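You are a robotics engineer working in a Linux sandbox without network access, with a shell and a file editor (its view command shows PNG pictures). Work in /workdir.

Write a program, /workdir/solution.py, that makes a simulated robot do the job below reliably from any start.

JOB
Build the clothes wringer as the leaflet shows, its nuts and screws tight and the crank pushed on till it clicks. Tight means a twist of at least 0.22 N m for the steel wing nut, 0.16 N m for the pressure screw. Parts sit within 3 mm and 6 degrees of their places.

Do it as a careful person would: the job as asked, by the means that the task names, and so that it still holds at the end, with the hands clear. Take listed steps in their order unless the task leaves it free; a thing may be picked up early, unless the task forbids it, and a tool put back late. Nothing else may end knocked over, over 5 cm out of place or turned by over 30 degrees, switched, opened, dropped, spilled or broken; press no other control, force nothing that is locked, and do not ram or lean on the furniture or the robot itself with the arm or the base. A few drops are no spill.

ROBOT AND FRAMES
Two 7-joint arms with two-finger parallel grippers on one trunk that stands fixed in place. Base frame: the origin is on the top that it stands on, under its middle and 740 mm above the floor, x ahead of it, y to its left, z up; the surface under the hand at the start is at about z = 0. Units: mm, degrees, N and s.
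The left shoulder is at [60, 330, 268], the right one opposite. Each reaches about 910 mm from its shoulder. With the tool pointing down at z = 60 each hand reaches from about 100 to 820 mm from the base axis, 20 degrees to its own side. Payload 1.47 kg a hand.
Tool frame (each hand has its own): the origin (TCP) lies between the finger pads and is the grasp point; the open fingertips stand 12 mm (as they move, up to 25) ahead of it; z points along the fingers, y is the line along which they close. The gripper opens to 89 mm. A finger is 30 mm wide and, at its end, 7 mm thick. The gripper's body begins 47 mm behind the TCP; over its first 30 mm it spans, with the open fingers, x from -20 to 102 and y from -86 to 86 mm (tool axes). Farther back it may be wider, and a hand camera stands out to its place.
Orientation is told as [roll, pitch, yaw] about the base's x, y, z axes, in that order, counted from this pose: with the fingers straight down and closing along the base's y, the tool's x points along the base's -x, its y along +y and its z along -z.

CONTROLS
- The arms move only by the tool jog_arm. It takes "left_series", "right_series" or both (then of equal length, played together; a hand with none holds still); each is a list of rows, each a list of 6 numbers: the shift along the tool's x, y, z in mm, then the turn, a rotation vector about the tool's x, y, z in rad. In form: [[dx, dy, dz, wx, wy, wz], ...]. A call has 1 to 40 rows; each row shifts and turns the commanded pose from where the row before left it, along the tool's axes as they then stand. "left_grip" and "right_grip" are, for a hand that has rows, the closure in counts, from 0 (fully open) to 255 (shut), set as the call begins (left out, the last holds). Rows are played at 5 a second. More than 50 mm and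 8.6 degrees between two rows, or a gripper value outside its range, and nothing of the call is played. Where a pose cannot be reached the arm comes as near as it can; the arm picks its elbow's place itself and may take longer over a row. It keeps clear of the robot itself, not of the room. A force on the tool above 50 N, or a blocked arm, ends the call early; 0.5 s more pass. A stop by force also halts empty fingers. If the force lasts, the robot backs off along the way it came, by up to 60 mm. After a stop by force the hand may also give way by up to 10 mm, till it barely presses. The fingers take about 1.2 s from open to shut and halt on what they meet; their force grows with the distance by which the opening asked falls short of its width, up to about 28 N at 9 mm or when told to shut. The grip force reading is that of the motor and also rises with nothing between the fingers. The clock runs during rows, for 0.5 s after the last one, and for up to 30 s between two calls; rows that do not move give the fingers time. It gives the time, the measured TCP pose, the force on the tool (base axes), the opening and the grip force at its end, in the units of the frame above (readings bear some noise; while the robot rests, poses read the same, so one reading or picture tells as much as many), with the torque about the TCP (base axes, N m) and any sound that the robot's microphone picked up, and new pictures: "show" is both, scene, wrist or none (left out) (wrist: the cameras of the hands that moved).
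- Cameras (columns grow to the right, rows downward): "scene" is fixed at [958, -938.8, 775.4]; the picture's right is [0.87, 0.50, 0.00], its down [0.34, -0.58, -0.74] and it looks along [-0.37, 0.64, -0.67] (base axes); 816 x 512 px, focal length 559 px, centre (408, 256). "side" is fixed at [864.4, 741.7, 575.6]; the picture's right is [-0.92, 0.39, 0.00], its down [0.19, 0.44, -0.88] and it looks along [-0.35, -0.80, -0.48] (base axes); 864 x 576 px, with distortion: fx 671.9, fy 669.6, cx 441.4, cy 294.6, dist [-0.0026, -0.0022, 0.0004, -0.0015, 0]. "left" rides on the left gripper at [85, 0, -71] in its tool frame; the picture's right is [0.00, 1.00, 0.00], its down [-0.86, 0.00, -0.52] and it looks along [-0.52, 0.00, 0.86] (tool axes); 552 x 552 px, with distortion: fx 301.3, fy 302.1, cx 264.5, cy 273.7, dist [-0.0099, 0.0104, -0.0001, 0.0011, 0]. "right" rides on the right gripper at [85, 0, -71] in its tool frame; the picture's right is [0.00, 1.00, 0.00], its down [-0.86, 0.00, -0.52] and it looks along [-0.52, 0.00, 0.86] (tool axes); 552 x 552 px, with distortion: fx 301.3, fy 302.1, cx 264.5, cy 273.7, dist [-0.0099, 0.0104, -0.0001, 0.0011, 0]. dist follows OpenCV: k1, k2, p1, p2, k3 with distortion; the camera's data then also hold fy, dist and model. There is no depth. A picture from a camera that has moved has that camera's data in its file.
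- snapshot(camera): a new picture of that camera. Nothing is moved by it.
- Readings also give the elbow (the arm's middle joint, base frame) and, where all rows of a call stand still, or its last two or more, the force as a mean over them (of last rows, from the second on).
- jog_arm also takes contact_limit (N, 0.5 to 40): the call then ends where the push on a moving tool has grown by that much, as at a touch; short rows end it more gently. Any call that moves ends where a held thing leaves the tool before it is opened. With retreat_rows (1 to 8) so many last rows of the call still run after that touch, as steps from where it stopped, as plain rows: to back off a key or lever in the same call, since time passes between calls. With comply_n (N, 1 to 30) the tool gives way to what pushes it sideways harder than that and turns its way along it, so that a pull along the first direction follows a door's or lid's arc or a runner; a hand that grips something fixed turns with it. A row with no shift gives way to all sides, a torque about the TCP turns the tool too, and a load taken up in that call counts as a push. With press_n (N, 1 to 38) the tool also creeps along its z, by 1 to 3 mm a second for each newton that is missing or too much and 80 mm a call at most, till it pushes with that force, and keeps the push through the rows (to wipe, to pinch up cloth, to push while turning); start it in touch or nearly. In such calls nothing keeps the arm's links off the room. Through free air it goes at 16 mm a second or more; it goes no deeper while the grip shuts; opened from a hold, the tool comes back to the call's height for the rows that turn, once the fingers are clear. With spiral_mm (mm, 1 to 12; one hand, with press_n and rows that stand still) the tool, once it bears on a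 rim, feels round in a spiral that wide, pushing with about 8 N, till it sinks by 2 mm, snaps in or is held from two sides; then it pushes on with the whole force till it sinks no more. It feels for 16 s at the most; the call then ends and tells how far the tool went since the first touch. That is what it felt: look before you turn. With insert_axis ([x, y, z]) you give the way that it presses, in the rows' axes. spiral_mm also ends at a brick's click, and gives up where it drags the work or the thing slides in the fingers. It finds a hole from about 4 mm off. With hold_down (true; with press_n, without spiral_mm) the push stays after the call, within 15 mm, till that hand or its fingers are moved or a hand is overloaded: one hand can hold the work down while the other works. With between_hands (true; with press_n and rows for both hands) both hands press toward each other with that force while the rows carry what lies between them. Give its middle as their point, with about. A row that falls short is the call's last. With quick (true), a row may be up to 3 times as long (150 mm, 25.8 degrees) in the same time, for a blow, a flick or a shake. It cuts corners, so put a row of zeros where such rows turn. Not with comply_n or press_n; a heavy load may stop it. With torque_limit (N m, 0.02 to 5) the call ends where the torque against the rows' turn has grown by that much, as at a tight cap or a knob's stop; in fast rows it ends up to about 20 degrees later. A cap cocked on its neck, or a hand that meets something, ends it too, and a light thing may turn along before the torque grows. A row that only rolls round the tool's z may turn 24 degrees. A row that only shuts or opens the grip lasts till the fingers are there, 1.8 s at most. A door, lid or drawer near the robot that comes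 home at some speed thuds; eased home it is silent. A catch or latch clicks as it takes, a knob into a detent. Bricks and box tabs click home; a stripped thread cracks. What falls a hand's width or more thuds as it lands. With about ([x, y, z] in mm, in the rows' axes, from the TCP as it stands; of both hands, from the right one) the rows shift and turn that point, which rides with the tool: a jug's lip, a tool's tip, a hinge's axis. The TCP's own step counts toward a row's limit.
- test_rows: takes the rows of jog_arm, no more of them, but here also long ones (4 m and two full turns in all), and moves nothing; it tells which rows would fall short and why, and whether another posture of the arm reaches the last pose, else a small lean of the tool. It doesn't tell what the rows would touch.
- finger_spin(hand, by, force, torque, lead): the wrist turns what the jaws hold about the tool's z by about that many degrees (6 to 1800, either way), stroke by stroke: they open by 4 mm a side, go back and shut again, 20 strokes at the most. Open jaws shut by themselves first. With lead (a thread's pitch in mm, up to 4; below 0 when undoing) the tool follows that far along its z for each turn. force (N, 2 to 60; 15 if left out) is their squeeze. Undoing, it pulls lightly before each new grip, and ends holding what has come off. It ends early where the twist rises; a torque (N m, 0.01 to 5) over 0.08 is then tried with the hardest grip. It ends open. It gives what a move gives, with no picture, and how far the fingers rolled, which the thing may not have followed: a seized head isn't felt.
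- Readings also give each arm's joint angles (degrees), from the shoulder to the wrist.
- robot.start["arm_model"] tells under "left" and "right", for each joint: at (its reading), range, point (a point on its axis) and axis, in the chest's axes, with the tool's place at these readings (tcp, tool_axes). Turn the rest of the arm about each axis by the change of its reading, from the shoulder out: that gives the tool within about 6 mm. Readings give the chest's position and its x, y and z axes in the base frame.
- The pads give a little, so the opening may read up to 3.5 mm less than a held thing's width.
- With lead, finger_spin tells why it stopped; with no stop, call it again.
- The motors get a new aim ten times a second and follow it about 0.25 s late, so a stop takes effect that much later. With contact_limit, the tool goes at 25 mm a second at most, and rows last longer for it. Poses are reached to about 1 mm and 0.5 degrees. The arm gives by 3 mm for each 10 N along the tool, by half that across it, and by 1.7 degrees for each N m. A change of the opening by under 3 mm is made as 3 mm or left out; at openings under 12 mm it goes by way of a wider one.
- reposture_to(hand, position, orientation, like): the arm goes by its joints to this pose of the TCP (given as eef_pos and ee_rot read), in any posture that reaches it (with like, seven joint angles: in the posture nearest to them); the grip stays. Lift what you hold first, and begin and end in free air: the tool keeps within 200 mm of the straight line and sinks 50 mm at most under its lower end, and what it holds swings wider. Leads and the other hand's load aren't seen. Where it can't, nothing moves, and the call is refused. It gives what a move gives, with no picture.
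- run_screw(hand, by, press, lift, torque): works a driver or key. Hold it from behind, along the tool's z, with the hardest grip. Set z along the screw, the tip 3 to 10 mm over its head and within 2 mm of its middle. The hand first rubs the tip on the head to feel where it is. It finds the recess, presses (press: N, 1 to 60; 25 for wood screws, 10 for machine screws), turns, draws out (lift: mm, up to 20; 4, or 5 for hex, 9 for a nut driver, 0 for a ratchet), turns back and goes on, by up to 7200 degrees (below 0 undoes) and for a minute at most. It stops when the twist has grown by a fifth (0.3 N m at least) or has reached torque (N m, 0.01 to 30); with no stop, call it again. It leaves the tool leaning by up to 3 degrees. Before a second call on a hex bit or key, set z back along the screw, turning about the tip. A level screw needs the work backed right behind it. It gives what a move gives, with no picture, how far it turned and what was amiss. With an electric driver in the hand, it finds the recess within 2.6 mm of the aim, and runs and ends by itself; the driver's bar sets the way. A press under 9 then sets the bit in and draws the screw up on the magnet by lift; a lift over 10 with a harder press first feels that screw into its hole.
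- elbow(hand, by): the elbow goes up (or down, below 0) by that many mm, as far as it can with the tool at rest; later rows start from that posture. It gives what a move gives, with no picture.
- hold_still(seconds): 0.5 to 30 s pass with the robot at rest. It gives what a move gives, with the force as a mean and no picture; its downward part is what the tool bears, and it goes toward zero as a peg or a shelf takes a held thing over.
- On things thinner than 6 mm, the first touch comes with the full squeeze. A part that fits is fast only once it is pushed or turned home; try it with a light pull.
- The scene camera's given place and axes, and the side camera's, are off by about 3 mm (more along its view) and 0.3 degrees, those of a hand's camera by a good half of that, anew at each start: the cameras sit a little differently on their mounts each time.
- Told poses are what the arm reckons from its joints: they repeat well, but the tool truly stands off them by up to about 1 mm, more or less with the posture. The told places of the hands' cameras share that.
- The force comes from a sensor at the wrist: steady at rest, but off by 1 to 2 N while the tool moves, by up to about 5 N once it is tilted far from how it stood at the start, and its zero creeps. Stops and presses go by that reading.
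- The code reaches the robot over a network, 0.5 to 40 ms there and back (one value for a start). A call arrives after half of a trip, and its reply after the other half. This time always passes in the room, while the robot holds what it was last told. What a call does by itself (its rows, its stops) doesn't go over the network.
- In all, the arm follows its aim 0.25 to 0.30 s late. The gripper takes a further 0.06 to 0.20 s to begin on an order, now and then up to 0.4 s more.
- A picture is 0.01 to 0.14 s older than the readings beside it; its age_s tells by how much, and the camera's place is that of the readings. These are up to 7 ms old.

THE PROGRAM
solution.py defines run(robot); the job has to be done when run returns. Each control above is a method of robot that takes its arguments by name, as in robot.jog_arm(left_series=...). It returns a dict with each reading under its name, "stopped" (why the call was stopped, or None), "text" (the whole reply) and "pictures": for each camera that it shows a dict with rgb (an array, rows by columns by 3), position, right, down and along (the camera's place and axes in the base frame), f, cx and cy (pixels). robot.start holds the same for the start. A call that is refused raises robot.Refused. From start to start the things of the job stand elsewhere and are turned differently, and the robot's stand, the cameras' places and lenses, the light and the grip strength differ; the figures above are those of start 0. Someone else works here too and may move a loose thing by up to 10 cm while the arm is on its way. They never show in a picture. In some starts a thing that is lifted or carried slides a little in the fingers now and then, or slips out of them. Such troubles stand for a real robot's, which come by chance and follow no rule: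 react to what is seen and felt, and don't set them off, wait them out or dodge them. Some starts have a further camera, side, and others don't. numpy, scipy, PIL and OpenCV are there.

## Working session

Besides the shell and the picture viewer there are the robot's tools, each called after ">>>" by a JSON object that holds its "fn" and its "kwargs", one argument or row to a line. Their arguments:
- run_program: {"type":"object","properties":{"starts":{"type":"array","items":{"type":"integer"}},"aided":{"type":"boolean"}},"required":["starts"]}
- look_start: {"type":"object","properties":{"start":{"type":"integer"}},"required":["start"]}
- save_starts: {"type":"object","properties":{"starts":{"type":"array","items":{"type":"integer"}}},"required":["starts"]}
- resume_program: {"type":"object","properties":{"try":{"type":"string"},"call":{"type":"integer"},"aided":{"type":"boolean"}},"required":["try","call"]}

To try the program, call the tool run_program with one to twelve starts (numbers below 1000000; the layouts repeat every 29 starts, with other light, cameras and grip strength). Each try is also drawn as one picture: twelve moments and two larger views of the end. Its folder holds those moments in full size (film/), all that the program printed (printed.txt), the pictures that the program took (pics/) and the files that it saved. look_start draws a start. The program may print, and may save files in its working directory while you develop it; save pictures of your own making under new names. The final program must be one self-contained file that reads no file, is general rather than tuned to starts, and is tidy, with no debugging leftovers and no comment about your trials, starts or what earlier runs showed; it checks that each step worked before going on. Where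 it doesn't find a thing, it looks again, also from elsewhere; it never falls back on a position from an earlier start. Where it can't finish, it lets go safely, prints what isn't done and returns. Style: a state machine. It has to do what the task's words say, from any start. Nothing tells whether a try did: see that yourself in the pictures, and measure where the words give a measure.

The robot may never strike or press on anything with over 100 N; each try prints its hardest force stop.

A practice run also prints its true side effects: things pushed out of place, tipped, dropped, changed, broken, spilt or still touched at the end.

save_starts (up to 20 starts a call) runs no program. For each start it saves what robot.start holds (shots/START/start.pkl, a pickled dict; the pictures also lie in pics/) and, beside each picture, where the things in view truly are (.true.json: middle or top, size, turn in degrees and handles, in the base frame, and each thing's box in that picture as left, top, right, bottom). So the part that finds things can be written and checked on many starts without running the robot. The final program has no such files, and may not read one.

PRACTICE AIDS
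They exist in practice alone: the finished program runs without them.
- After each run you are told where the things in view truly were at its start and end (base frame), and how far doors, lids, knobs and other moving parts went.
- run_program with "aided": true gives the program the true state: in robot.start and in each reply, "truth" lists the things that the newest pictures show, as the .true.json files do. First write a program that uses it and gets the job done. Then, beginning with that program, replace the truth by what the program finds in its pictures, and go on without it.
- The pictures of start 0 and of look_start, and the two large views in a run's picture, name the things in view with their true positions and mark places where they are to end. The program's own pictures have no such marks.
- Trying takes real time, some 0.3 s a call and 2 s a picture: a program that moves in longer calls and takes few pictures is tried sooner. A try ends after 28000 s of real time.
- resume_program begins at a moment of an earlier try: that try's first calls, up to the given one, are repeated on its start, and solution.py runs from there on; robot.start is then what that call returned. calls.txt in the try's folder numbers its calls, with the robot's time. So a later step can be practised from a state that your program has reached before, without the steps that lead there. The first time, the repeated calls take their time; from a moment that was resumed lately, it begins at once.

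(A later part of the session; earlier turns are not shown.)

```bash
cd /workdir/dev; cat p40_vision.py
```

```text
# ---------------------------------------------------------------- pictures

# Each paint as ranges of log(red / green), log(green / blue) and brightness.
PAINTS = {
    'green': ((-0.8, -0.22), (0.05, 0.42), (20, 200)),
    'wood': ((-0.02, 0.22), (0.1, 0.48), (120, 300)),
    'white': ((-0.06, 0.12), (-0.06, 0.24), (90, 300)),
    'grey': ((-0.2, 0.06), (-0.2, 0.12), (40, 300)),
    'steel': ((-0.18, 0.14), (-0.25, 0.25), (50, 300)),
    'dark': ((-2.0, 2.0), (-2.0, 2.0), (0, 85)),
    'brass': ((-0.02, 0.24), (0.04, 1.5), (60, 300)),
    'brown': ((0.26, 0.55), (0.22, 0.75), (55, 235)),
    'orange': ((0.33, 0.7), (0.2, 0.65), (90, 300)),
    'red': ((0.45, 2.0), (-0.15, 0.2), (70, 300)),
    'blue': ((-0.9, -0.12), (-0.95, -0.22), (25, 300)),
}


def sample(image, pixels):
    spots = np.asarray(pixels, np.float32).reshape(-1, pixels.shape[-2], 2)
    values = cv2.remap(image, spots[..., 0], spots[..., 1], cv2.INTER_LINEAR)
    return values.reshape(pixels.shape[:-1] + image.shape[2:])


def edge_field(tone, blur, faint):
    """Edge directions as doubled angles, of length near 1 wherever the contrast is clear."""
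    smooth = cv2.GaussianBlur(tone, (0, 0), blur)
    gx, gy = (cv2.Sobel(smooth, cv2.CV_32F, *order, scale=blur / 8) for order in ((1, 0), (0, 1)))
    terms = np.dstack([np.sum(gx * gx - gy * gy, 2), np.sum(2 * gx * gy, 2), np.sum(gx * gx + gy * gy, 2)])
    terms = cv2.GaussianBlur(terms, (0, 0), 0.7 * blur)
    around = cv2.GaussianBlur(terms[..., 2], (0, 0), 1.5 * blur)
    field = terms[..., :2] / (0.6 * terms[..., 2] + 0.4 * around + faint ** 2)[..., None]
    return 1.3 * field - 0.8 * cv2.GaussianBlur(field, (0, 0), 3 * blur)


def balance(tangents):
    """Weights that keep a few short edges from being outvoted by many parallel ones."""
    weights = np.sum((unit(tangents) @ unit(tangents).T) ** 8, 1) ** -0.6
    return weights / weights.sum()


class View:
    """A hand camera's picture, freed of distortion, and where it was taken."""

    def __init__(self, picture, opening, mount, shift):
        left, _, right = np.linalg.svd(np.array([picture['right'], picture['down'], picture['along']]).T)
        self.told = shift @ pose(picture['position'], left @ right)
        self.pose, self.tool = self.told @ mount, self.told @ inverse(CAMERA)
        self.focal, self.centre = picture['f'], np.array([picture['cx'], picture['cy']]) - 0.5
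        lens, ideal = (np.array([[self.focal, 0, self.centre[0]], [0, fy, self.centre[1]], [0, 0, 1]])
                       for fy in (picture.get('fy', self.focal), self.focal))
        self.size = np.array(picture['rgb'].shape[1::-1])
        maps = cv2.initUndistortRectifyMap(lens, np.asarray(picture.get('dist', np.zeros(5)), float), None, ideal,
                                           tuple(map(int, self.size)), cv2.CV_32FC1)
        self.rgb = cv2.remap(np.asarray(picture['rgb'], np.float32), *maps, cv2.INTER_LINEAR,
                             borderMode=cv2.BORDER_REPLICATE)
        self.tone = np.sqrt(self.rgb * 255)
        self.smooth = cv2.GaussianBlur(self.tone, (0, 0), 0.7)
        self.hand = hand_shape(int(np.clip(round(opening), 0, 89)), whole=False)
        self.cache = {}

    def field(self, blur):
        if blur not in self.cache:
            self.cache[blur] = edge_field(self.tone, blur, 3.0)
        return self.cache[blur]

    def paint(self, name):
        """For each pixel, from 0 to 1, how well it agrees with a paint."""
        if name not in self.cache:
            smooth = cv2.GaussianBlur(self.rgb, (0, 0), 1.0) + 2
            red, green, blue = np.log(smooth).transpose(2, 0, 1)
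            measures = zip((red - green, green - blue, smooth.max(2)), PAINTS[name], (0.08, 0.1, 25))
            self.cache[name] = np.prod([np.clip(1 + np.minimum(value - low, high - value) / soft, 0, 1)
                                        for value, (low, high), soft in measures], 0).astype(np.float32)
        return self.cache[name]

    def pixels(self, local):
        return self.focal * local[..., :2] / np.maximum(local[..., 2:], 1.0) + self.centre

    def project(self, points):
        return self.pixels(apply(inverse(self.pose), points))

    def shows(self, points, others=()):
        """Which points lie in the picture with neither the hand nor the other things before them."""
        pixels = self.project(points)
        shown = (apply(inverse(self.pose), points)[:, 2] > 25) & np.all((pixels > 5) & (pixels < self.size - 6), 1)
        for (shape, where), margin in zip([(self.hand, self.tool), *others], itertools.chain([2.0], itertools.repeat(0.3))):
            if shown.any():
                into = inverse(where)
                shown[shown] = ~shape.blocks(apply(into, self.pose[:3, 3]), apply(into, points[shown]), margin)
        return shown

    def edges(self, shape, where, others=()):
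        """The shape's visible edge points and tangents, in its own axes."""
        eye = apply(inverse(where), self.pose[:3, 3])
        points, tangents = shape.seen(eye)
        shown = self.shows(apply(where, points), others)
        shown &= np.abs(np.sum(unit(points - eye) * unit(tangents), 1)) < 0.97
        return points[shown], tangents[shown]

    def agreement(self, points, tangents, poses, blur):
        """For each pose of a thing, how well the picture's edges run along its edges, at best 1."""
        local = inverse(self.pose) @ poses
        turned = local[:, :3, :3].transpose(0, 2, 1)
        spots, ways = points @ turned + local[:, None, :3, 3], tangents @ turned
        dx, dy = np.moveaxis(ways[..., :2] - spots[..., :2] / spots[..., 2:] * ways[..., 2:], -1, 0)
        field = sample(self.field(blur), self.pixels(spots))
        along = (field[..., 0] * (dy * dy - dx * dx) - 2 * field[..., 1] * dx * dy) / (dx * dx + dy * dy + 1e-9)
        return along @ balance(tangents)

    def colour(self, shape, where, others=()):
        """How well the picture shows the thing's paints where it would be."""
        points = apply(where, shape.inner)
        shown = self.shows(points, others)
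        if not shown.any():
            return 0.5
        pixels, paints = self.project(points[shown]), shape.paints[shown]
        shares = [sample(self.paint(paint), pixels[paints == paint]).mean() for paint in set(paints)]
        return float(np.prod(shares) ** (1 / len(shares)))

    def constraints(self, shape, where, reach, others=()):
        """Rows that tie small moves of the thing and of the camera to the edges found within reach (px)."""
        points, tangents = self.edges(shape, where, others)
        if len(points) < 6:
            return np.zeros((0, 12)), np.zeros(0)
        local = inverse(self.pose) @ where
        spots, ways = apply(local, points), tangents @ local[:3, :3].T
        slope = spots[:, :2] / spots[:, 2:]
        along = unit(ways[:, :2] - slope * ways[:, 2:])
        across = np.c_[-along[:, 1], along[:, 0]]
        steps = np.arange(-reach - 1, reach + 1.01, 0.5)
        line = self.pixels(spots)[:, None] + steps[:, None] * across[:, None]
        profile = sum(sample(self.smooth, line + shift * along[:, None]) for shift in (-1, 0, 1)) / 3
        contrast = np.linalg.norm(profile[:, 2:] - profile[:, :-2], axis=2)
        before, here, after = contrast[:, :-2], contrast[:, 1:-1], contrast[:, 2:]
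        peaks = np.where((here >= before) & (here > after), here * np.exp(-0.8 * (steps[2:-2] / reach) ** 2), 0)
        best = np.arange(len(points)), peaks.argmax(1)
        bend = np.minimum(before[best] - 2 * here[best] + after[best], -1e-6)
        offset = steps[2:-2][best[1]] + np.clip(0.25 * (before[best] - after[best]) / bend, -0.5, 0.5)
        weight = np.clip((np.where(peaks[best] > 0, here[best], 0) - 3) / 10, 0, 1)
        weight *= np.clip(1 - (offset / (reach + 0.5)) ** 2, 0, 1) ** 2 / (1 + (offset / max(0.5, reach / 3)) ** 2)
        weight = np.sqrt(weight * min(1.0, 60 / len(points))) / 0.5
        pull = self.focal / spots[:, 2:] * np.c_[across, -np.sum(across * slope, 1)]
        own = pull @ local[:3, :3]
        return np.c_[own, np.cross(points, own), -pull, -np.cross(spots, pull)] * weight[:, None], offset * weight


def spread(x, y, z, roll, pitch, yaw):
    """How uncertain a pose is along and about its own axes, from mm and degrees."""
    return np.r_[x, y, z, np.radians([roll, pitch, yaw])]


def twists(steps):
    poses = np.tile(np.eye(4), (len(steps), 1, 1))
    poses[:, :3, 3], poses[:, :3, :3] = steps[:, :3], Rotation.from_rotvec(steps[:, 3:]).as_matrix()
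    return poses


def align(views, shape, where, doubt, others=()):
    """Searches the poses about a guess for the one whose edges agree best with the pictures."""
    sights = []
    for view in views:
        points, tangents = view.edges(shape, where, others)
        every = len(points) // 120 + 1
        if len(points) >= 8:
            sights.append(functools.partial(view.agreement, points[::every], tangents[::every]))
    if not sights:
        return where
    found, random = [], np.random.default_rng(0)
    for stages in (((2.5, 1.0, 700), (2.5, 0.4, 300), (1.0, 0.2, 300), (1.0, 0.08, 200)),
                   ((1.0, 1.2, 2500), (1.0, 0.3, 700), (1.0, 0.1, 300))):
        parents = np.zeros((1, 6))
        for blur, scale, count in stages:
            steps = np.vstack([parents, parents[random.integers(len(parents), size=count)]
                               + random.normal(size=(count, 6)) * scale])
            poses = where @ twists(steps * doubt)
            scores = np.mean([agreement(poses, blur) for agreement in sights], 0) - 0.006 * np.sum(steps ** 2, 1)
            parents = steps[np.argsort(-scores)[:16]]
        found.append((scores.max(), poses[scores.argmax()]))
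    return max(found, key=lambda best: best[0])[1]


def refine(views, shape, where, prior, doubt, others=(), reaches=(2.5, 2.0, 1.5, 1.5)):
    """Fits a pose to the edges in the pictures, drawn toward a prior of the given doubt."""
    for reach in reaches:
        normal, right = np.diag(doubt ** -2.0), -untwist(inverse(prior) @ where) / doubt ** 2
        for view in views:
            rows, offsets = view.constraints(shape, where, reach, others)
            normal, right = normal + rows[:, :6].T @ rows[:, :6], right + rows[:, :6].T @ offsets
        where = where @ twist(np.linalg.solve(normal, right))
    return where


def likeness(view, shape, where, others=()):
    """From 0 to 1, how much the picture shows this thing at this pose; None if it is mostly out of sight."""
    points, tangents = view.edges(shape, where, others)
    if len(points) < np.clip(0.2 * len(shape.seen(apply(inverse(where), view.pose[:3, 3]))[0]), 8, 40):
        return None
    edges = float(view.agreement(points, tangents, where[None], 1.0)[0])
    return edges * (0.5 + 0.5 * view.colour(shape, where, others)) if len(shape.inner) else edges


def track(view, shape, guess, doubt, others=(), earlier=()):
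    """The pose near a guess at which a picture and earlier ones show the thing, and its likeness there."""
    views = [*earlier, view]
    where = refine(views, shape, align(views, shape, guess, doubt, others), guess, doubt, others)
    return where, likeness(view, shape, where, others) or 0.0


def calibrate(views, frame, others=()):
    """Fits a camera's seat on its hand together with the frame's pose, from pictures taken all round."""
    mount, level = np.zeros(6), flat(*frame[:2, 3], 0, yaw_of(frame))
    doubt = np.r_[spread(20, 20, 0.4, 0.1, 0.1, 5), spread(1.5, 1.5, 2.2, 0.2, 0.2, 0.2)]
    for reach in (5, 4, 3, 2.5, 2, 1.5, 1.5):
        normal, right = np.diag(doubt ** -2.0), -np.r_[untwist(inverse(level) @ frame), mount] / doubt ** 2
        for view in views:
            view.pose = view.told @ twist(mount)
            rows, offsets = view.constraints(FRAME, frame, reach, others)
            normal, right = normal + rows.T @ rows, right + rows.T @ offsets
        step = np.linalg.solve(normal, right)
        frame, mount = frame @ twist(step[:6]), mount + step[6:]
    for view in views:
        view.pose = view.told @ twist(mount)
    return twist(mount), frame


def sweep(view, shape, lying, centre, half_span, period, count):
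    """Slides and turns the thing's outline over a top view of the table; gives the poses that agree best."""
    points, tangents = shape.seen(apply(inverse(lying), (0, 0, 1e4)))
    points, tangents = apply(lying, points), tangents @ lying[:3, :3].T
    lengths = np.linalg.norm(tangents[:, :2], axis=1)
    nearness = np.exp(-((points[:, 2, None] - points[:, 2]) / 6) ** 2)
    height = points[np.argmax(nearness @ lengths), 2]
    level = (lengths > 0.3) & (np.abs(points[:, 2] - height) < 12)
    weights = balance(tangents[level, :2]) * np.sqrt(lengths[level])
    points, tangents = points[level, :2] @ (1, 1j), unit(tangents[level, :2]) @ (1, 1j)
    inner = apply(lying, shape.inner)[:, :2] @ (1, 1j)
    radius = np.abs(points).max()
    cell = float(np.clip(radius / 16, 1.0, 2.5))
    size = cv2.getOptimalDFTSize(int(2 * (half_span + radius) / cell))
    axis = (np.arange(size) - size // 2) * cell
    ground = np.dstack([*np.meshgrid(centre[0] + axis, centre[1] + axis), np.full((size, size), height)])
    pixels = view.project(ground)
    inside = cv2.erode(np.all((pixels > 2) & (pixels < view.size - 3), 2).astype(np.uint8), np.ones((7, 7)))
    field = edge_field(sample(view.smooth, pixels), 1.0, 4.0) * inside[..., None]
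    layers = [(fft.fft2(field[..., 0] + 1j * field[..., 1]), points, -tangents ** 2 * weights / weights.sum(), 2)]
    for paint in set(shape.paints):
        mine = inner[shape.paints == paint]
        layers.append((fft.fft2(sample(view.paint(paint), pixels) - 1), mine, np.full(len(mine), 0.5 / len(inner)), 0))
    yaws = np.linspace(0, period, max(1, int(np.radians(period) * radius / (2.5 * cell))), endpoint=False)
    scores = np.empty((len(yaws), size, size), np.float32)
    for index, turn in enumerate(np.exp(1j * np.radians(yaws))):
        total = 0
        for spectrum, spots, weights, power in layers:
            stamp, cells = np.zeros((size, size), np.complex64), np.round(spots * turn / cell)
            np.add.at(stamp, (cells.imag.astype(int), cells.real.astype(int)), weights * turn ** power)
            total = total + spectrum * np.conj(fft.fft2(stamp))
        scores[index] = fft.ifft2(total).real
    scores[:, np.abs(axis) > half_span] = scores[:, :, np.abs(axis) > half_span] = -1
    found, near = [], int(np.ceil(max(5.0, 0.15 * radius) / cell))
    for _ in range(count):
        index, row, column = np.unravel_index(scores.argmax(), scores.shape)
        found.append((float(scores[index, row, column]), flat(*ground[row, column, :2], 0, yaws[index]) @ lying))
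        scores[np.abs(wrap(yaws - yaws[index], period)) < 25,
               max(row - near, 0):row + near + 1, max(column - near, 0):column + near + 1] = -1
    return found
```

```bash
cd /workdir/dev; cat p50_arm.py
```

```text
# ---------------------------------------------------------------- the arms

class Setback(Exception):
    """A step did not work out as it should."""


def upright(position, yaw, pitch=0.0):
    """A tool pose with the fingers down, pitched so that the camera looks more steeply."""
    return pose(position, rot(Z, yaw) @ rot(Y, pitch) @ DOWN)


def lean_and_yaw(tool):
    """Splits a tool's orientation into its lean from straight down (rotation vector) and its yaw."""
    axis = np.cross(-Z, tool[:3, 2])
    lean = unit(axis) * np.arctan2(np.linalg.norm(axis), -tool[2, 2])
    return lean, yaw_of(Rotation.from_rotvec(-lean).as_matrix() @ tool[:3, :3] @ DOWN)


def paced(poses, pace, turn):
    """Takes poses from a finely drawn path at most `pace` mm and `turn` degrees apart, easing in and out."""
    steps = np.array([untwist(inverse(a) @ b) for a, b in zip(poses, poses[1:])])
    effort = np.maximum(np.linalg.norm(steps[:, :3], axis=1) / pace,
                        np.degrees(np.linalg.norm(steps[:, 3:], axis=1)) / turn)
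    marks = np.r_[0, np.cumsum(effort + 1e-9)]
    ramp = max(1.0, pace / 10)
    for count in itertools.count(1):
        speeds = np.minimum(1, np.minimum(np.arange(1, count + 1), np.arange(count, 0, -1)) / ramp)
        if speeds.sum() >= marks[-1] - 1e-6:
            break
    places = np.interp(np.cumsum(speeds) / speeds.sum() * marks[-1], marks, np.arange(len(marks)))
    indices = np.minimum(places.astype(int), len(steps) - 1)
    return [poses[i] @ twist(steps[i] * (place - i)) for i, place in zip(indices, places)]


def nearest(path, tool):
    """The pose on a path that lies nearest to the given one."""
    fine = [a @ twist(untwist(inverse(a) @ b) * share)
            for a, b in zip(path, path[1:]) for share in np.linspace(0, 1, 17)]
    return min(fine, key=lambda near: np.hypot(*gap(near, tool)))


class Chain:
    """An arm's joints, to tell beforehand whether and how it reaches a pose with its elbow up."""

    def __init__(self, model, chest):
        self.at, self.limits = np.array(model['at']), np.array(model['range'])
        self.axes, self.points = unit(model['axis']) @ chest[:3, :3].T, apply(chest, model['point'])
        self.tool = chest @ pose(model['tcp'], np.array(model['tool_axes']).T)
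        self.shoulder = self.points[0]

    def forward(self, angles):
        """The tool's pose, and each joint's axis and point."""
        turns = Rotation.from_rotvec(self.axes * np.radians(angles - self.at)[:, None]).as_matrix()
        moved, axes, points = np.eye(4), [], []
        for turn, axis, point in zip(turns, self.axes, self.points):
            axes.append(moved[:3, :3] @ axis)
            points.append(apply(moved, point))
            moved = moved @ pose(point - turn @ point, turn)
        return moved @ self.tool, np.array(axes), np.array(points)

    def bearing(self, tool):
        """The direction of the wrist from the shoulder."""
        wrist = apply(tool, (0, 0, -247)) - self.shoulder
        return float(np.degrees(np.arctan2(wrist[1], wrist[0])))

    def winding(self, tool):
        """How far the wrist is turned from its stop, from 0 to 360."""
        return (lean_and_yaw(tool)[1] - self.bearing(tool)) % 360

    def wound_yaw(self, tool):
        """The tool's yaw, counted so that going evenly between two values never crosses the wrist's stop."""
        return self.bearing(tool) + self.winding(tool)

    def stretch(self, tool):
        """How much of its length the arm needs."""
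        wrist = apply(tool, (0, 0, -247)) - self.shoulder
        return float(np.hypot(np.hypot(*wrist[:2]) + 76 * tool[2, 2], wrist[2]) / 649)

    def solve(self, tool):
        """The joint angles for a pose, or None if it is out of reach or near a joint's stop."""
        if self.stretch(tool) > 0.965 or not 15 < self.winding(tool) < 345:
            return None
        angles = np.array([0.0, 15, 0, 85, 0, 70, 0])
        now, axes, _ = self.forward(angles)
        angles[0] = axes[0, 2] * (self.bearing(tool) - self.bearing(now))
        angles[6] = axes[6, 2] * (self.winding(tool) - self.winding(now))
        free = [0, 1, 3, 4, 5, 6]
        for _ in range(25):
            now, axes, points = self.forward(angles)
            miss = np.r_[(tool - now)[:3, 3] / 300, Rotation.from_matrix(tool[:3, :3] @ now[:3, :3].T).as_rotvec()]
            if np.linalg.norm(miss) < 3e-3:
                within = np.all((angles > self.limits[:, 0] + 12) & (angles < self.limits[:, 1] - 12))
                return angles if within and angles[5] > 12 and abs(angles[4]) < 100 else None
            rates = np.c_[np.cross(axes, now[:3, 3] - points) / 300, axes][free].T
            step = np.degrees(np.linalg.solve(rates.T @ rates + 1e-4 * np.eye(6), rates.T @ miss))
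            angles[free] += step * min(1.0, 25 / np.abs(step).max())
        return None


class Arm:
    """One arm with its gripper and camera.

    aim: the pose that it was last told.
    mount: how its camera is off from its given place.
    shift: what makes its readings agree with those of the other arm.
    load: the shape that it holds, and that shape's pose in the tool's axes.
    """

    def __init__(self, robot, side, readings):
        self.robot, self.side, self.readings = robot, side, readings
        chest = pose(readings['chest position'], np.array(readings['chest axes']).T)
        self.chain = Chain(readings['arm_model'][side], chest)
        self.mount, self.shift, self.load = np.eye(4), np.eye(4), None
        self.aim, self.told_opening = self.pose, self.opening

    def read(self, name):
        return np.array(self.readings[f'{self.side}_{name}'], float)

    @property
    def pose(self):
        turn = Rotation.from_euler('xyz', self.read('ee_rot'), degrees=True).as_matrix()
        return self.shift @ pose(self.read('eef_pos'), turn @ DOWN)

    @property
    def opening(self):
        return float(self.read('grip_width'))

    @property
    def wrench(self):
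        """Force and torque on the tool, in the base's axes."""
        averaged = f'{self.side}_mean force' in self.readings
        return np.r_[self.read('mean force' if averaged else 'ft_force'), self.read('wrist_torque')]

    def holds(self, width):
        return max(width - 4, width / 2) < self.opening < width + 2.5

    def rebase(self, shift):
        self.shift, self.aim = shift @ self.shift, shift @ self.aim

    def call(self, control, **arguments):
        reply = getattr(self.robot, control)(**arguments)
        for key in [key for key in self.readings if key.endswith('mean force')]:
            del self.readings[key]
        self.readings.update(reply)
        return reply

    def play(self, poses, opening=None, rest=0, **options):
        """Goes through the poses and stays for `rest` rows; tells why it was stopped, if it was."""
        poses = list(poses) + [poses[-1] if len(poses) else self.aim] * rest
        if opening is not None:
            options[f'{self.side}_grip'], self.told_opening = closure(opening), opening
        for first in range(0, len(poses), 40):
            path = [self.aim] + poses[first:first + 40]
            rows = [np.round(untwist(inverse(a) @ b), 6).tolist() for a, b in zip(path, path[1:])]
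            stopped = self.call('jog_arm', **{f'{self.side}_series': rows}, **options)['stopped']
            if stopped and "on the row's line" not in stopped:
                self.aim = self.pose
            else:
                self.aim = nearest(path, self.pose) if stopped else path[-1]
            if stopped:
                return stopped
        return None

    def way_to(self, goal, pace=30.0, turn=7.0, start=None):
        start = self.aim if start is None else start
        way = untwist(inverse(start) @ goal)
        return paced([start @ twist(way * share) for share in np.linspace(0, 1, 9)], pace, turn)

    def line(self, goal, pace=30.0, turn=7.0, **options):
        return self.play(self.way_to(goal, pace, turn), **options)

    def move(self, goal, pace=30.0, **options):
        """Goes straight through free air."""
        stopped = self.line(goal, pace, **options)
        if stopped:
            raise Setback(f'the {self.side} arm was stopped: {stopped}')

    def grip(self, opening):
        """Opens or shuts the fingers on the spot and waits for them."""
        self.play([], opening, rest=2)

    def travel(self, goal, ceiling, opening=None):
        """Goes to a pose over everything in the way; ceiling(points) is the height that the points must keep."""
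        start, body = self.aim, hand_shape(int(min(89, max(self.told_opening, self.opening, opening or 0)))).skin[::3]
        if self.load:
            body = np.vstack([body, apply(self.load[1], self.load[0].skin)])
        ends = [np.r_[end[:3, 3], lean_and_yaw(end)[0], self.chain.wound_yaw(end)] for end in (start, goal)]
        ways = np.linspace(*ends, 40)
        path = [pose(way[:3], Rotation.from_rotvec(way[3:6]).as_matrix() @ rot(Z, way[6]) @ DOWN) for way in ways]
        needs = np.array([way[2] + np.max(ceiling(spots) - spots[:, 2])
                          for way, spots in zip(ways, (apply(tool, body) for tool in path))])
        stride = max(np.linalg.norm(ways[1, :2] - ways[0, :2]), 2 * abs(ways[1, 6] - ways[0, 6]), 0.5)
        apart = np.maximum(np.abs(np.arange(40)[:, None] - np.arange(40)) - 1, 0) * stride
        heights = np.maximum(ways[:, 2], np.max(needs - 1.5 * apart, 1))
        path = [start] + [shifted(tool, Z * (height - tool[2, 3])) for tool, height in zip(path, heights)] + [goal]
        stopped = self.play(paced(path, 36.0 if self.load else 48.0, 8.2), opening, rest=1)
        if not stopped and np.any(np.greater(gap(self.pose, goal), (2.5, 0.7))):
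            self.play([], rest=2)
            self.aim = self.pose
            stopped = self.line(goal, rest=2)
        if stopped or np.any(np.greater(gap(self.pose, goal), (5, 2))):
            self.aim = self.pose
            raise Setback(f'the {self.side} arm did not arrive: {stopped or "it fell short"}')
        self.raise_elbow()

    def raise_elbow(self):
        """Keeps the elbow from drifting aside, where it would meet the wall or the leaflet."""
        angles = self.chain.solve(self.aim)
        sag = 0 if angles is None else self.chain.forward(angles)[2][3, 2] - self.read('elbow')[2]
        if sag > 15:
            self.call('elbow', hand=self.side, by=float(sag))

    def unwind(self, goal):
        """Goes by its joints to a pose in free air, with the elbow up and the wrist unwound."""
        told = inverse(self.shift) @ goal
        orientation = Rotation.from_matrix(told[:3, :3] @ DOWN).as_euler('xyz', degrees=True)
        stopped = self.call('reposture_to', hand=self.side, position=told[:3, 3].tolist(),
                            orientation=orientation.tolist(), like=self.chain.solve(goal).tolist())['stopped']
        self.aim = self.pose if stopped else goal

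    def look(self):
        picture = self.robot.snapshot(camera=self.side)['pictures'][self.side]
        return View(picture, self.opening, self.mount, self.shift)
```

```bash
cd /workdir/dev; cat p60_plan.py
```

```text
# ---------------------------------------------------------------- how parts are taken and where they go

@dataclass
class Grip:
    """The tool's pose in a part's axes, the part's width there, and how reluctantly the grip is chosen."""
    pose: np.ndarray
    width: float
    cost: float


def grips(closing, width, places, pitches=(0,), rolls=(0,)):
    """Grips closing along the part's x or y, for each (offset, fingertip height, cost), pitch and roll."""
    aside, found = np.cross(Z, closing), []
    for (offset, height, cost), pitch, roll, sign in itertools.product(places, pitches, rolls, SIDES):
        for side, way in itertools.product(SIDES if offset else (1,), SIDES if pitch else (1,)):
            fingers = rot(closing, way * pitch) @ -Z
            axes = np.array([np.cross(sign * closing, fingers), sign * closing, fingers]).T
            tip = aside * side * offset + Z * (height + 15.5 * np.sin(np.radians(pitch)))
            tool = pose(rotation=rot(aside, roll)) @ pose(tip - fingers * fingertip(width), axes)
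            hidden = offset and inverse(tool)[0, 3] < 0
            found.append(Grip(tool, width, cost + pitch / 12 + 0.6 * hidden))
    return found


def crank_grips():
    """The crank is held by its arm, aslant, so that it can be turned from lying to hanging.

    Held from straight above, it can only be laid elsewhere.
    """
    aslant = [((0, along, 0), grip) for along, pitch in ((32, 30), (34, 38), (36, 45), (38, 52))
              for grip in grips(X, 10, [(0, -7, along / 30 - pitch / 12)], (pitch,)) if grip.pose[1, 2] > 0]
    straight = [((0, 40, 0), grip) for grip in grips(X, 10, [(0, -6, 2)], rolls=(9, -9))]
    straight += [((36, 70.3, 0), grip) for grip in grips(Y, 22, [(0, -6, 3)])]
    return [Grip(pose(middle) @ grip.pose, grip.width, grip.cost) for middle, grip in aslant + straight]


@dataclass
class Kind:
    """A sort of thing: how many there are, how it lies and looks, and how it can be held."""
    count: int
    rests: tuple
    period: float
    usual: float
    doubt: np.ndarray
    grips: list

    @property
    def lyings(self):
        return [pose((0, 0, rest)) for rest in self.rests]


ROLLER_GRIPS = grips(Y, 40, [(22, -9, 0), (30, -9, 0.5), (0, -9, 0)], (0, 14))
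KINDS = {
    'frame': Kind(1, (0,), 180, 0.46, spread(12, 5, 0.7, 0.2, 0.2, 1.5), []),
    'beam': Kind(1, (22, 10), 180, 1.0, spread(5, 3, 2, 2, 0.7, 1), grips(Y, 54, [(20, -5, 0), (0, -5, 0.3)], (0, 10))),
    'board': Kind(2, (20, 8), 180, 0.88, spread(6, 4, 3, 7, 2, 1.5),
                  grips(Y, 45.6, [(20, -7.5, 0), (0, -7.5, 0.3), (40, -7.5, 1)], rolls=(13.5, -13.5))
                  + grips(Y, 44, [(0, -4.5, 1), (25, -4.5, 1.5), (0, -2.5, 2), (50, -3.5, 2.5), (80, -3.5, 4)])),
    'bar': Kind(1, (20, 8), 180, 0.77, spread(5, 3, 2, 2, 0.7, 1), grips(Y, 32, [(20, -6, 0), (0, -6, 0.3), (0, -3, 1.5)], (0, 10))),
    'crank roller': Kind(1, (24,), 360, 0.63, spread(6, 3, 1.5, 0.01, 0.7, 1), ROLLER_GRIPS),
    'plain roller': Kind(1, (24,), 180, 0.78, spread(6, 3, 1.5, 0.01, 0.7, 1), ROLLER_GRIPS),
    'pan': Kind(1, (14,), 180, 0.55, spread(6, 3, 1.5, 1, 0.7, 1), grips(Y, 50, [(22, -1, 0), (22, 3, 1)], (0, 10))),
    'crank': Kind(1, (14.7,), 360, 0.6, spread(3, 3, 1, 1, 1, 2), crank_grips()),
    'saddle': Kind(2, (18,), 180, 0.41, spread(2.5, 2.5, 1, 1.5, 1.5, 5),
                   grips(X, 33, [(15, -8, 0), (0, -8, 0.5)], (0, 12)) + grips(X, 8, [(0, 3, 2)]) + grips(Y, 8, [(0, 3, 2)])),
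    'bearing': Kind(2, (14,), 180, 0.42, spread(2.5, 2.5, 1, 1.5, 1.5, 5), grips(X, 33, [(15, 1, 0), (0, 1, 1)], (0, 12))),
    'screw': Kind(2, (4,), 180, 0.42, spread(3, 3, 1, 1, 1, 6), grips(Y, 7.4, [(0, 36, 0)])),
    'nut': Kind(2, (4,), 180, 0.43, spread(2, 2, 1, 1, 1, 7), grips(Y, 3.5, [(0, 11, 0)])),
    'spring': Kind(2, (4,), 1, 0.63, spread(2, 2, 1, 1, 1, 0.01),
                   grips(X, 17.5, [(0, 17.5, 0)]) + grips(Y, 17.5, [(0, 17.5, 0)])),
}


@dataclass
class Step:
    """A leaflet step for one part or, if it is not lasting, a step that only lays the part down.

    goals: the poses, in the frame's axes, at which the hand may leave the part.
    rims: how far out from there, along the way in, the part passes edges on which it can catch.
    play: by how much it may be off along x and y and still pass them.
    lands: how near to its goal it has to come before it bears on something.
    fall: from how high it may be let slide home where the hand can't follow it.
    twist, pitch: the torque that makes it tight, and how far it sinks with a turn.
    """
    name: str
    kind: str
    goals: list
    rims: tuple
    play: tuple
    lands: float = 2.5
    fall: float = 0.0
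    twist: float = 0.0
    pitch: float = 0.0
    lasting: bool = True

    @property
    def long(self):
        return bool(np.ptp(SHAPES[self.kind].corners) > 150)

    @property
    def aslant(self):
        return self.lasting and self.kind in ('board', 'crank')

    def axes(self, goal):
        """Turns the part's axes so that z points back along the way in; a tipped board comes in half as slanted."""
        if self.aslant and self.kind == 'crank':
            return pose(rotation=rot(Y, 90))
        return pose(rotation=rot(unit(np.cross(Z, goal[2, :3])), tilt_of(goal) / (2 if self.aslant else 1)))

    def before(self, goal, height):
        """A goal drawn back along the way in."""
        return goal @ pose(self.axes(goal)[:3, 2] * height)

    def standoff(self, tool):
        """From where the hand comes to a pose at the frame, and to where it leaves."""
        return tool @ pose((0, 0, -55)) if self.aslant else shifted(tool, Z * 25)


def turned(x, y, z, by):
    return [flat(x, y, z, yaw) for yaw in range(0, 360, by)]


def tipped_board(side):
    """A board goes onto its pins tipped outward over the brackets' ends, to make room for the hand."""
    return [pose((0, side * 52.2, 72 + 15.8 * np.tan(np.radians(tip))), rot(X, -side * tip)) @ goal
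            for tip in (20, 21, 22) for goal in turned(0, 0, 6, 180)]


def crank_at(x, swing=0):
    return pose((x, 0, 110), rot(X, swing - 90))


def laying_down(step, place):
    return Step(step.name, step.kind, [place], (22,), (2, 2), lands=6, lasting=False)


ENDS = (('right', -1), ('left', 1))
BEAM_SEAT = pose((0, 0, 192))
CRANK_ON, CRANK_HOME = 167.0, 162.0
STEPS = [
    Step('drip pan', 'pan', turned(0, 0, 22, 180), (172, 4), (2, 2)),
    *[Step(f'{name} bearing', 'bearing', turned(end * POST, 0, 66, 180), (128, 124.5), (0.8, 0.8), fall=80)
      for name, end in ENDS],
    Step('plain roller', 'plain roller', turned(0, 0, 70, 180), (134, 26, 11), (1.5, 1.2)),
    Step('crank roller', 'crank roller', turned(0, 0, 110, 360), (94, 88, 80, 74), (1.5, 0.8)),
    *[Step(f'{name} saddle', 'saddle', turned(end * POST, 0, 136.3, 180), (61.7, 57.7), (0.8, 0.6), fall=52)
      for name, end in ENDS],
    *[Step(f'{name} spring', 'spring', turned(end * POST, 0, 138, 30), (46,), (3, 3), fall=35)
      for name, end in ENDS],
    Step('pressure bar', 'bar', turned(0, 0, 168.5, 180), (21.5,), (1, 0.6), lands=4),
    Step('top beam', 'beam', turned(0, 0, 192, 180), (24,), (0.7, 0.7), lands=3),
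    *[Step(f'{name} wing nut', 'nut', turned(end * POST, -end * 20, 200, 30), (8,), (1, 1),
           lands=15, twist=0.22, pitch=1.0) for name, end in ENDS],
    *[Step(f'{name} pressure screw', 'screw', turned(end * 58, 0, 175, 30), (25, 8), (1, 1),
           lands=17, twist=0.16, pitch=1.25) for name, end in ENDS],
    *[Step(f'{name} feed board', 'board', tipped_board(side), (8,), (1, 1)) for name, side in (('near', 1), ('far', -1))],
    Step('crank', 'crank', [crank_at(CRANK_ON, swing) for swing in range(0, 33, 8)], (14.6, 11), (0.9, 0.9), lands=4),
]


@dataclass(eq=False)
class Thing:
    """Something that has been seen, in these views. Once it is built in, `seat` is its pose in the frame's axes."""
    kind: str
    pose: np.ndarray
    seat: np.ndarray = None
    views: tuple = ()

    @property
    def shape(self):
        return SHAPES[self.kind]


@dataclass
class Plan:
    """Which arm takes a part by which grip, opened how wide, to which goal, and how far above it lets go."""
    arm: object
    grip: Grip
    opening: float
    goal: np.ndarray
    release: float


def clearance(shape, where, others):
    """The least gap between a shape and the others, negative where they overlap; at most 8 mm."""
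    least = 8.0
    for other, there in others:
        for a, b, into in ((shape, other, inverse(there) @ where), (other, shape, inverse(where) @ there)):
            points = apply(into, a.skin)
            points = points[np.all((points > b.low - least) & (points < b.high + least), 1)]
            if len(points):
                least = min(least, float(b.depth(points).min()))
    return least


class Bench:
    """What is known of the table: the frame, the parts and the room around them.

    doubted: sightings that came to nothing.
    failed: poses of the tool at which a grip did not work out.
    """

    def __init__(self):
        self.frame, self.things, self.trays, self.doubted, self.failed = np.eye(4), [], {}, [], []

    def set_frame(self, frame):
        self.frame = frame
        for thing in self.things:
            if thing.seat is not None:
                thing.pose = frame @ thing.seat

    def loose(self, kind=None):
        return [thing for thing in self.things if thing.seat is None and kind in (None, thing.kind)]

    def missing(self):
        kinds = [thing.kind for thing in self.things] + ['frame']
        return [kind for kind, sort in KINDS.items() if kinds.count(kind) < sort.count]

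    def built(self, but=None):
        return [(thing.shape, thing.pose) for thing in self.things if thing.seat is not None and thing is not but]

    def wringer(self, but=None):
        return [(FRAME, self.frame)] + self.built(but)

    def solids(self, but=None):
        return [(FRAME, self.frame)] + [(thing.shape, thing.pose) for thing in self.things if thing is not but]

    def tray_solids(self):
        return [(LARGE_TRAY if side else SMALL_TRAY, where) for side, where in self.trays.items()]

    def ill_luck(self, tool):
        """A cost for gripping where, and as, it has failed before."""
        return sum(1 + (angle < 20) for distance, angle in (gap(tool, other) for other in self.failed) if distance < 15)

    def hidden(self, thing, eye):
        """The share of a thing's edges that the wringer hides from an eye."""
        points = apply(thing.pose, thing.shape.seen(apply(inverse(thing.pose), eye))[0])
        return float(np.mean(np.any([shape.blocks(apply(inverse(where), eye), apply(inverse(where), points), 0.3)
                                     for shape, where in self.wringer(thing)], 0)))

    def add_tray(self, view, side, centre):
        """Fits a tray to the blue in a picture: a large one on either side, the small one ahead."""
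        axis, shape = np.arange(-230.0, 231), LARGE_TRAY if side else SMALL_TRAY
        ground = np.dstack([*np.meshgrid(centre[0] + axis, centre[1] + axis), np.full((461, 461), 14.0)])
        blue, brush = (sample(view.paint('blue'), view.project(ground)) > 0.5).astype(np.uint8), np.ones((3, 3))
        blue = cv2.morphologyEx(cv2.morphologyEx(blue, cv2.MORPH_CLOSE, brush), cv2.MORPH_OPEN, brush)
        for outline in cv2.findContours(blue, cv2.RETR_EXTERNAL, cv2.CHAIN_APPROX_SIMPLE)[0]:
            middle, size, yaw = cv2.minAreaRect(outline)
            if np.allclose(sorted(size), sorted(2 * shape.high[:2]), atol=20):
                self.trays[side] = flat(*(np.add(centre, middle) - 230), 0, wrap(yaw, 90) + 180 * (side < 0))

    def leaflet(self, points):
        """The height of the room that is left to the leaflet on its stand, beside and behind the frame."""
        foot = min(self.frame[0, 3] - 110, 340)
        beside = (points[:, 1] > self.frame[1, 3] - 30) & (points[:, 0] > 90)
        return np.where(beside, np.clip((foot - points[:, 0]) * 1.8, 0, 275), 0)

    def ceiling(self, points):
        """The height above which points can be moved about freely."""
        x, y, _ = np.abs(apply(inverse(self.frame), points)).T
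        peak = max(where[2, 3] + shape.high[2] + (45 if shape is SHAPES['beam'] else 20)
                   for shape, where in self.wringer())
        top = np.where((x < 160) & (y < 55), peak, np.where((x < 250) & (y < 100), 135, 75))
        return np.maximum(top, self.leaflet(points + (-20, 20, 0)) + 15)

    def room_for(self, tool, opening, but, margin):
        """Whether the hand at this pose keeps clear of the table, the room and all parts but one."""
        hand = hand_shape(int(round(opening)))
        skin = apply(tool, hand.skin)
        if np.any(skin[:, 2] < self.leaflet(skin) + 1.5) or skin[:, 1].max() > self.frame[1, 3] + 620:
            return False
        return clearance(hand, tool, self.solids(but) + self.tray_solids()) > margin

    def sightings(self, view, kinds, centre, half_span):
        """The likeliest poses of some kinds of thing in a picture, each with its likeness as a share of the usual."""
        found, others = [], self.wringer()
        for kind in kinds:
            sort, shape = KINDS[kind], SHAPES[kind]
            for lying in sort.lyings:
                for score, guess in sweep(view, shape, lying, centre, half_span, sort.period, 6):
                    if score > 0.1 and not self.leaflet(guess[None, :3, 3]) > 25:
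                        where, likely = track(view, shape, guess, sort.doubt, others)
                        shown = np.mean(view.shows(apply(where, shape.skin), others))
                        doubts = sum(other.kind == kind and gap(other.pose, where)[0] < 12 for other in self.doubted)
                        likely *= min(1.0, 0.3 + shown) * 0.65 ** doubts / sort.usual
                        found.append((likely, Thing(kind, where, views=(view,))))
        return found

    def measure(self, thing, view):
        """Fits a loose part to a new picture and, unless it has moved, to the earlier ones; gives its likeness."""
        sort, others = KINDS[thing.kind], self.solids(thing)
        alone, jointly = (track(view, thing.shape, thing.pose, sort.doubt, others, earlier)
                          for earlier in ((), thing.views))
        moved = alone[1] > jointly[1] + 0.2 * sort.usual
        where, likely = alone if moved else jointly
        if likely > 0.5 * sort.usual:
            thing.pose, thing.views = where, (view,) if moved else (*thing.views[-2:], view)
            self.settle(thing)
        return likely / sort.usual

    def settle(self, thing):
        """A part that is seen about level with the table, or a tray's floor, ribs or rim, is taken to lie on it."""
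        shape, doubt = thing.shape, np.minimum(KINDS[thing.kind].doubt, spread(9, 9, 0.1, 0.1, 0.1, 9))

        def miss(level):
            return np.abs(apply(level, shape.corners) - apply(thing.pose, shape.corners))[:, 2].max()

        *levels, on_rim = (flat(*thing.pose[:2, 3], floor - shape.low[2], yaw_of(thing.pose))
                           for floor in (0, TRAY_FLOOR, TRAY_RIBS, TRAY_RIM))
        levels = [level for level in levels if clearance(shape, shifted(level, Z), self.tray_solids()) > -0.5]
        level = min(levels or [on_rim], key=miss)
        if miss(level) < 3 + np.ptp(shape.corners) / 100 / len(thing.views) ** 2:
            thing.pose = refine(thing.views, shape, level, level, doubt, self.solids(thing), (4, 3, 2.5, 2))

    def review(self, view):
        """Forgets the loose parts that a picture no longer shows where they were."""
        for thing in self.loose():
            shown = np.mean(view.shows(apply(thing.pose, thing.shape.corners), self.wringer()))
            if shown > 0.9 and self.measure(thing, view) < 0.5:
                self.things.remove(thing)

    def take_in(self, sightings):
        """Adds the sightings that are still missing and overlap nothing known: clear ones and plain kinds first."""
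        def rank(sighting):
            return sighting[0] < 0.75, list(KINDS).index(sighting[1].kind), -sighting[0]

        for likely, thing in sorted(sightings, key=rank):
            if thing.kind in self.missing() and likely > 0.6 and not self.occupied(thing):
                self.things.append(thing)
                self.settle(thing)

    def occupied(self, thing):
        def within(a, here, b, there):
            points = apply(inverse(there) @ here, a.skin)
            inside = np.all((points[:, :2] > b.low[:2]) & (points[:, :2] < b.high[:2]), 1)
            return np.mean(inside & (b.depth(points) < 5))
        return any(max(within(thing.shape, thing.pose, *other), within(*other, thing.shape, thing.pose)) > 0.15
                   for other in self.solids(thing))


def strain(arm, tool):
    """How awkward a pose is: far out, across the table, leaning back toward the wall, or near the wrist's stop."""
    wound = arm.chain.winding(tool)
    across = max(0.0, -np.sign(arm.chain.shoulder[1]) * tool[1, 3])
    cramped = max(0.0, 460 - np.hypot(*(apply(tool, (0, 0, -247)) - arm.chain.shoulder)[:2])) * (arm.side == 'left')
    far = max(0.0, arm.chain.stretch(tool) - 0.8)
    return (far * 12) ** 2 + across / 200 + cramped / 60 + (abs(wound - 180) / 160) ** 4


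def parting_opening(grip):
    return max(grip.width + 6, 13.0)


def hover(arm, tool):
    """Where the hand waits over a grip: drawn in toward the shoulder if the arm is nearly stretched."""
    above = shifted(tool @ pose((0, 0, -30)), Z * 70)
    inward = unit((arm.chain.shoulder - above[:3, 3]) * (1, 1, 0))
    return shifted(above, inward * 650 * max(0.0, arm.chain.stretch(above) - 0.95))


def pick_opening(bench, arm, thing, grip):
    """The widest useful opening with which the hand gets at a part by this grip, or None."""
    tool = thing.pose @ grip.pose
    way = [tool, tool @ pose((0, 0, -30)), shifted(tool @ pose((0, 0, -30)), Z * 35), hover(arm, tool)]
    if tool[2, 2] > -0.55 or any(arm.chain.solve(at) is None for at in (way[0], way[-1])):
        return None
    for spare in (14, 10, 6) if bench.room_for(tool, grip.width, thing, 1.2) else ():
        opening = float(np.clip(grip.width + spare, 13, 88))
        if all(bench.room_for(at, opening, thing, 1.2) for at in way):
            return opening
    return None


def release_height(bench, arm, thing, grip, goal, step):
    """The least height above a goal at which the hand can let go of the part, or None."""
    def tool(height):
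        return bench.frame @ step.before(goal, height) @ grip.pose

    def free(at, opening=parting_opening(grip)):
        return bench.room_for(at, opening, thing, 1.2)

    outside = step.standoff(tool(step.rims[0] + 4))
    if outside[2, 2] > -0.55 or any(arm.chain.solve(at) is None for at in (outside, tool(0))):
        return None
    if step.twist and not 290 < arm.chain.winding(outside) < 335:
        return None
    for lift in np.arange(0, step.fall + 1, 1.0 if step.fall < 40 else 3.0):
        if free(tool(lift)):
            opening = grip.width if step.aslant else parting_opening(grip)
            clear = all(free(tool(height), opening) for height in np.arange(step.rims[0] + 6, lift, -15))
            return float(lift) if clear and free(outside) and free(shifted(outside, Z * 40)) else None
    return None


def make_plan(bench, arms, things, step):
    """The easiest way to take one of the parts straight to its place: the part and the plan, or None."""
    options = []
    for thing, arm, grip in itertools.product(things, arms, KINDS[step.kind].grips):
        taking = grip.cost + strain(arm, thing.pose @ grip.pose) + bench.ill_luck(thing.pose @ grip.pose)
        options += [(taking + strain(arm, bench.frame @ goal @ grip.pose) + tilt_of(inverse(step.goals[0]) @ goal) / 6,
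                     thing, arm, grip, goal) for goal in step.goals]
    best, lowest, openings = None, np.inf, {}
    for cost, thing, arm, grip, goal in sorted(options, key=lambda option: option[0]):
        if cost >= lowest:
            break
        key = thing, arm, id(grip)
        if key not in openings:
            openings[key] = pick_opening(bench, arm, thing, grip)
        release = openings[key] and release_height(bench, arm, thing, grip, goal, step)
        if release is not None:
            cost += release / 25 + (grip.width + 14 - openings[key]) / 6
            if cost < lowest:
                best, lowest = (thing, Plan(arm, grip, openings[key], goal, release)), cost
    return best


def resting_places(bench, kind):
    """Where a part can be laid down to be taken anew: on a tray's ribs, between them, or on the table."""
    shape, trays = SHAPES[kind], [(side, tray) for side, tray in sorted(bench.trays.items()) if side]
    foot, size = pose(-np.r_[(shape.low + shape.high)[:2] / 2, shape.low[2]]), np.ptp(shape.corners)
    if kind == 'board':
        return [tray @ flat(0, y, TRAY_RIBS, yaw) @ foot for side, tray in trays
                for y in ((37, -32) if side > 0 else (100,)) for yaw in (0, 180)]
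    if size > 150:
        return [flat(*(bench.frame[:2, 3] - (150, 200)), 0, yaw) @ foot for yaw in (90, 270)]
    return [tray @ flat(x, y, TRAY_FLOOR, yaw) @ foot for _, tray in trays for y in (38, -40)
            for x in ((0, 45, -45) if size < 60 else (0,)) for yaw in range(0, max(KINDS[kind].period, 90), 90)]


def make_detour(bench, arms, things, step):
    """A step that lays one of the parts down where it can be taken to its place, with the part and the plan."""
    for thing in things:
        for place in resting_places(bench, thing.kind):
            if clearance(thing.shape, place, bench.solids(thing)) > 5:
                detour = laying_down(step, inverse(bench.frame) @ place)
                found, now, thing.pose = make_plan(bench, arms, [thing], detour), thing.pose, place
                helps = found and make_plan(bench, arms, [thing], step)
                thing.pose = now
                if helps:
                    return detour, *found
    return None
```

```bash
cd /workdir/dev; cat p65_way.py
```

```text
# ---------------------------------------------------------------- putting a part in by feel

class Hunt:
    """Narrows down where an opening lies from the places at which a part has caught on its rim."""

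    def __init__(self, step):
        self.play, self.ends = np.array(step.play), SIDES if step.long else (0,)
        self.guesses = np.random.default_rng(0).standard_t(4, size=(900, 3)) * (1.2, 1.0, 0.8 * step.long)
        self.weights, self.tries = np.ones(len(self.guesses)), 0

    def passes(self, offsets, end):
        x, y, swing = np.moveaxis(self.guesses[:, None] - offsets, -1, 0)
        return 1 / (1 + ((x / self.play[0]) ** 2 + ((y + end * swing) / self.play[1]) ** 2) ** 3)

    def caught(self, offset, lever, slope):
        """Takes in a touch at this offset, felt `lever` mm along the part; a bevel pushes toward the opening."""
        for end in self.ends:
            passing = self.passes(offset[None], end)[:, 0]
            self.weights *= 0.3 + passing if end * lever < -70 else 1.05 - passing
        x, y, swing = (self.guesses - offset).T
        self.weights *= 1 + 0.7 * np.tanh(2.5 * unit(np.c_[x, y + swing * np.clip(lever / POST, -1, 1)]) @ slope)
        self.tries += 1

    def best(self):
        tries = self.guesses[:300]
        return tries[np.argmax(self.weights @ np.prod([self.passes(tries, end) for end in self.ends], 0))]


class Way:
    """The line along which a held part goes to its goal.

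    An offset from the line is two shifts and a swing, the latter in mm at the posts. The part is to keep
    to the `wanted` offset; as the joints lag a little, another one has to be `asked` for.
    """

    GIVE = np.array([0.25, 0.25, 4.5])
    NOISE = np.array([0.7, 0.7, 0.06])

    def __init__(self, arm, step, frame, goal):
        self.arm, self.step = arm, step
        self.line, self.hold = frame @ goal @ step.axes(goal), arm.load[1] @ step.axes(goal)
        self.wanted, self.asked, self.spin = np.zeros(3), np.zeros(3), 0.0
        self.free, self.hunt, self.lowest = arm.wrench, Hunt(step), np.inf
        self.feel()

    def tool(self, height):
        x, y, swing = self.asked
        return self.line @ flat(x, y, height, np.degrees(swing / POST) - self.spin) @ inverse(self.hold)

    def part(self, tool):
        return inverse(self.line) @ tool @ self.hold

    @property
    def told(self):
        return self.part(self.arm.aim)[2, 3]

    def feel(self):
        """Takes the part's height and offset, and the load on it, from the latest readings."""
        where = self.part(self.arm.pose)
        self.height, self.lowest = where[2, 3], min(self.lowest, where[2, 3])
        self.offset = np.r_[where[:2, 3], np.radians(yaw_of(where)) * POST * self.step.long]
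        self.force, self.torque = (self.arm.wrench - self.free).reshape(2, 3) @ self.line[:3, :3]
        self.aside = np.r_[self.force[:2], self.torque[2] * self.step.long]

    def trim(self):
        """Gives way to guides that push the part aside, and elsewhere makes up for the lag."""
        give = self.GIVE * np.sign(self.aside) * np.maximum(np.abs(self.aside) - self.NOISE, 0)
        self.wanted = np.where(give == 0, self.wanted, (self.wanted + self.offset + give) / 2)
        self.asked = self.asked + np.clip(np.where(give == 0, self.wanted - self.offset, give), -1.5, 1.5)

    def play(self, poses, opening=None, rest=2, **limit):
        """Tells whether the limit was met."""
        stopped = self.arm.play(poses, opening, rest, **limit)
        if stopped and 'asked' not in stopped:
            raise Setback(stopped)
        self.feel()
        return bool(stopped)

    def go(self, *heights, **limit):
        return self.play([self.tool(height) for height in heights], **limit)

    def line_up(self, height):
        for above in (2.4, 1.2, 0):
            self.go(height + above)
            self.trim()

    def near_rim(self, height):
        return any(-3.5 < height - rim < 5 for rim in (*self.step.rims, 0))

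    def stretch(self, floor):
        """The next heights on the way down, close together about a rim, and the force that is to stop them."""
        heights, slow = [self.told], self.near_rim(self.told)
        while heights[-1] > floor and self.near_rim(heights[-1]) == slow:
            heights.append(max(floor, heights[-1] - (1.0 if slow or self.near_rim(heights[-1] - 3.5) else 4.5)))
        return heights[1:], 3 if slow else 6

    def bears(self):
        """Pushes on a little at a time; tells whether the part stays where it is or only rubs in its guides."""
        start = self.lowest
        stops = start < self.step.lands or any(abs(start - rim) < 3.5 for rim in self.step.rims)
        for push in np.arange(1, 5 if stops else 8) * 1.1:
            self.go(min(start - push, self.told))
            if self.height < start - 1:
                return False
            rubbing = 0.8 * np.linalg.norm(self.aside * (1, 1, 1000 / POST))
            if self.force[2] > np.clip(rubbing, 2.5 if stops else 7, 7):
                break
            self.trim()
        return True

    def descend(self, floor):
        """Goes down till the part bears on something or has come to the floor; tells whether it bears."""
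        self.lowest = self.height
        while self.told > floor + 0.1:
            heights, limit = self.stretch(floor)
            touched = self.go(*heights, contact_limit=limit) or self.force[2] > 1.5
            if self.height < floor + 1:
                break
            if touched and self.bears():
                return True
            self.trim()
        return False

    def step_aside(self):
        """Lifts the part off what it has caught on, and chooses the next place to try."""
        lever = inverse(self.hold)[0, 3] - 1000 * self.torque[1] / max(self.force[2], 1)
        self.hunt.caught(self.offset, lever, self.force[:2] / max(self.force[2], 3))
        self.go(self.height + 2, self.height + 4.5)
        best = self.hunt.best()
        self.wanted, self.asked = best, self.asked + best - self.wanted

    def turn(self, by, height, pace, opening=None, **options):
        """Goes to a height and turns the part clockwise about its axis; tells whether a limit was met."""
        poses, count = [self.arm.aim] * (opening is not None) + [self.tool(height)], int(np.ceil(abs(by) / pace))
        for _ in range(count):
            self.spin += by / count
            poses.append(self.tool(height))
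        try:
            return self.play(poses, opening, **options)
        finally:
            self.spin -= wrap(yaw_of(self.part(self.arm.aim)) + self.spin)

    def holds_fast(self):
        """Tries with a light pull whether a thread has taken."""
        height = self.height
        self.go(height + 1.6, height + 3.2)
        fast = self.force[2] < -1.3 or self.height < height + 1
        self.go(height if fast else height + 3.2)
        return fast


class Vice:
    """Both hands, pushing toward each other along the wringer."""

    OUTWARD = np.outer(SIDES, X)
    GIVE = np.array([0.45, 0.2, 0.2])

    def __init__(self, arms, frame):
        self.arms, self.axes, self.clicked = arms, frame[:3, :3], False
        self.free = self.forces = np.zeros((2, 3))
        self.shift(0 * self.OUTWARD)
        self.free = self.forces

    @property
    def push(self):
        return self.forces[0, 0]

    def shift(self, shifts):
        """Shifts both hands at once, in the frame's axes; then feels and listens."""
        rows = {f'{arm.side}_series': [[*(self.axes @ shift @ arm.aim[:3, :3]).tolist(), 0, 0, 0]] + [[0] * 6] * 2
                for arm, shift in zip(self.arms, shifts)}
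        reply = self.arms[0].call('jog_arm', **rows)
        for arm, shift in zip(self.arms, shifts):
            arm.aim = arm.pose if reply['stopped'] else shifted(arm.aim, self.axes @ shift)
        self.forces = np.array([arm.wrench[:3] @ self.axes for arm in self.arms]) - self.free
        self.clicked |= bool(re.search('heard:.*(snap|click)', reply['text']))

    def add(self, force):
        """Changes the push by about so much, and keeps it straight."""
        excess = self.forces - self.OUTWARD * np.clip(self.push + force, 0, 47)
        self.shift(np.clip(excess * self.GIVE, -4, 4))
```

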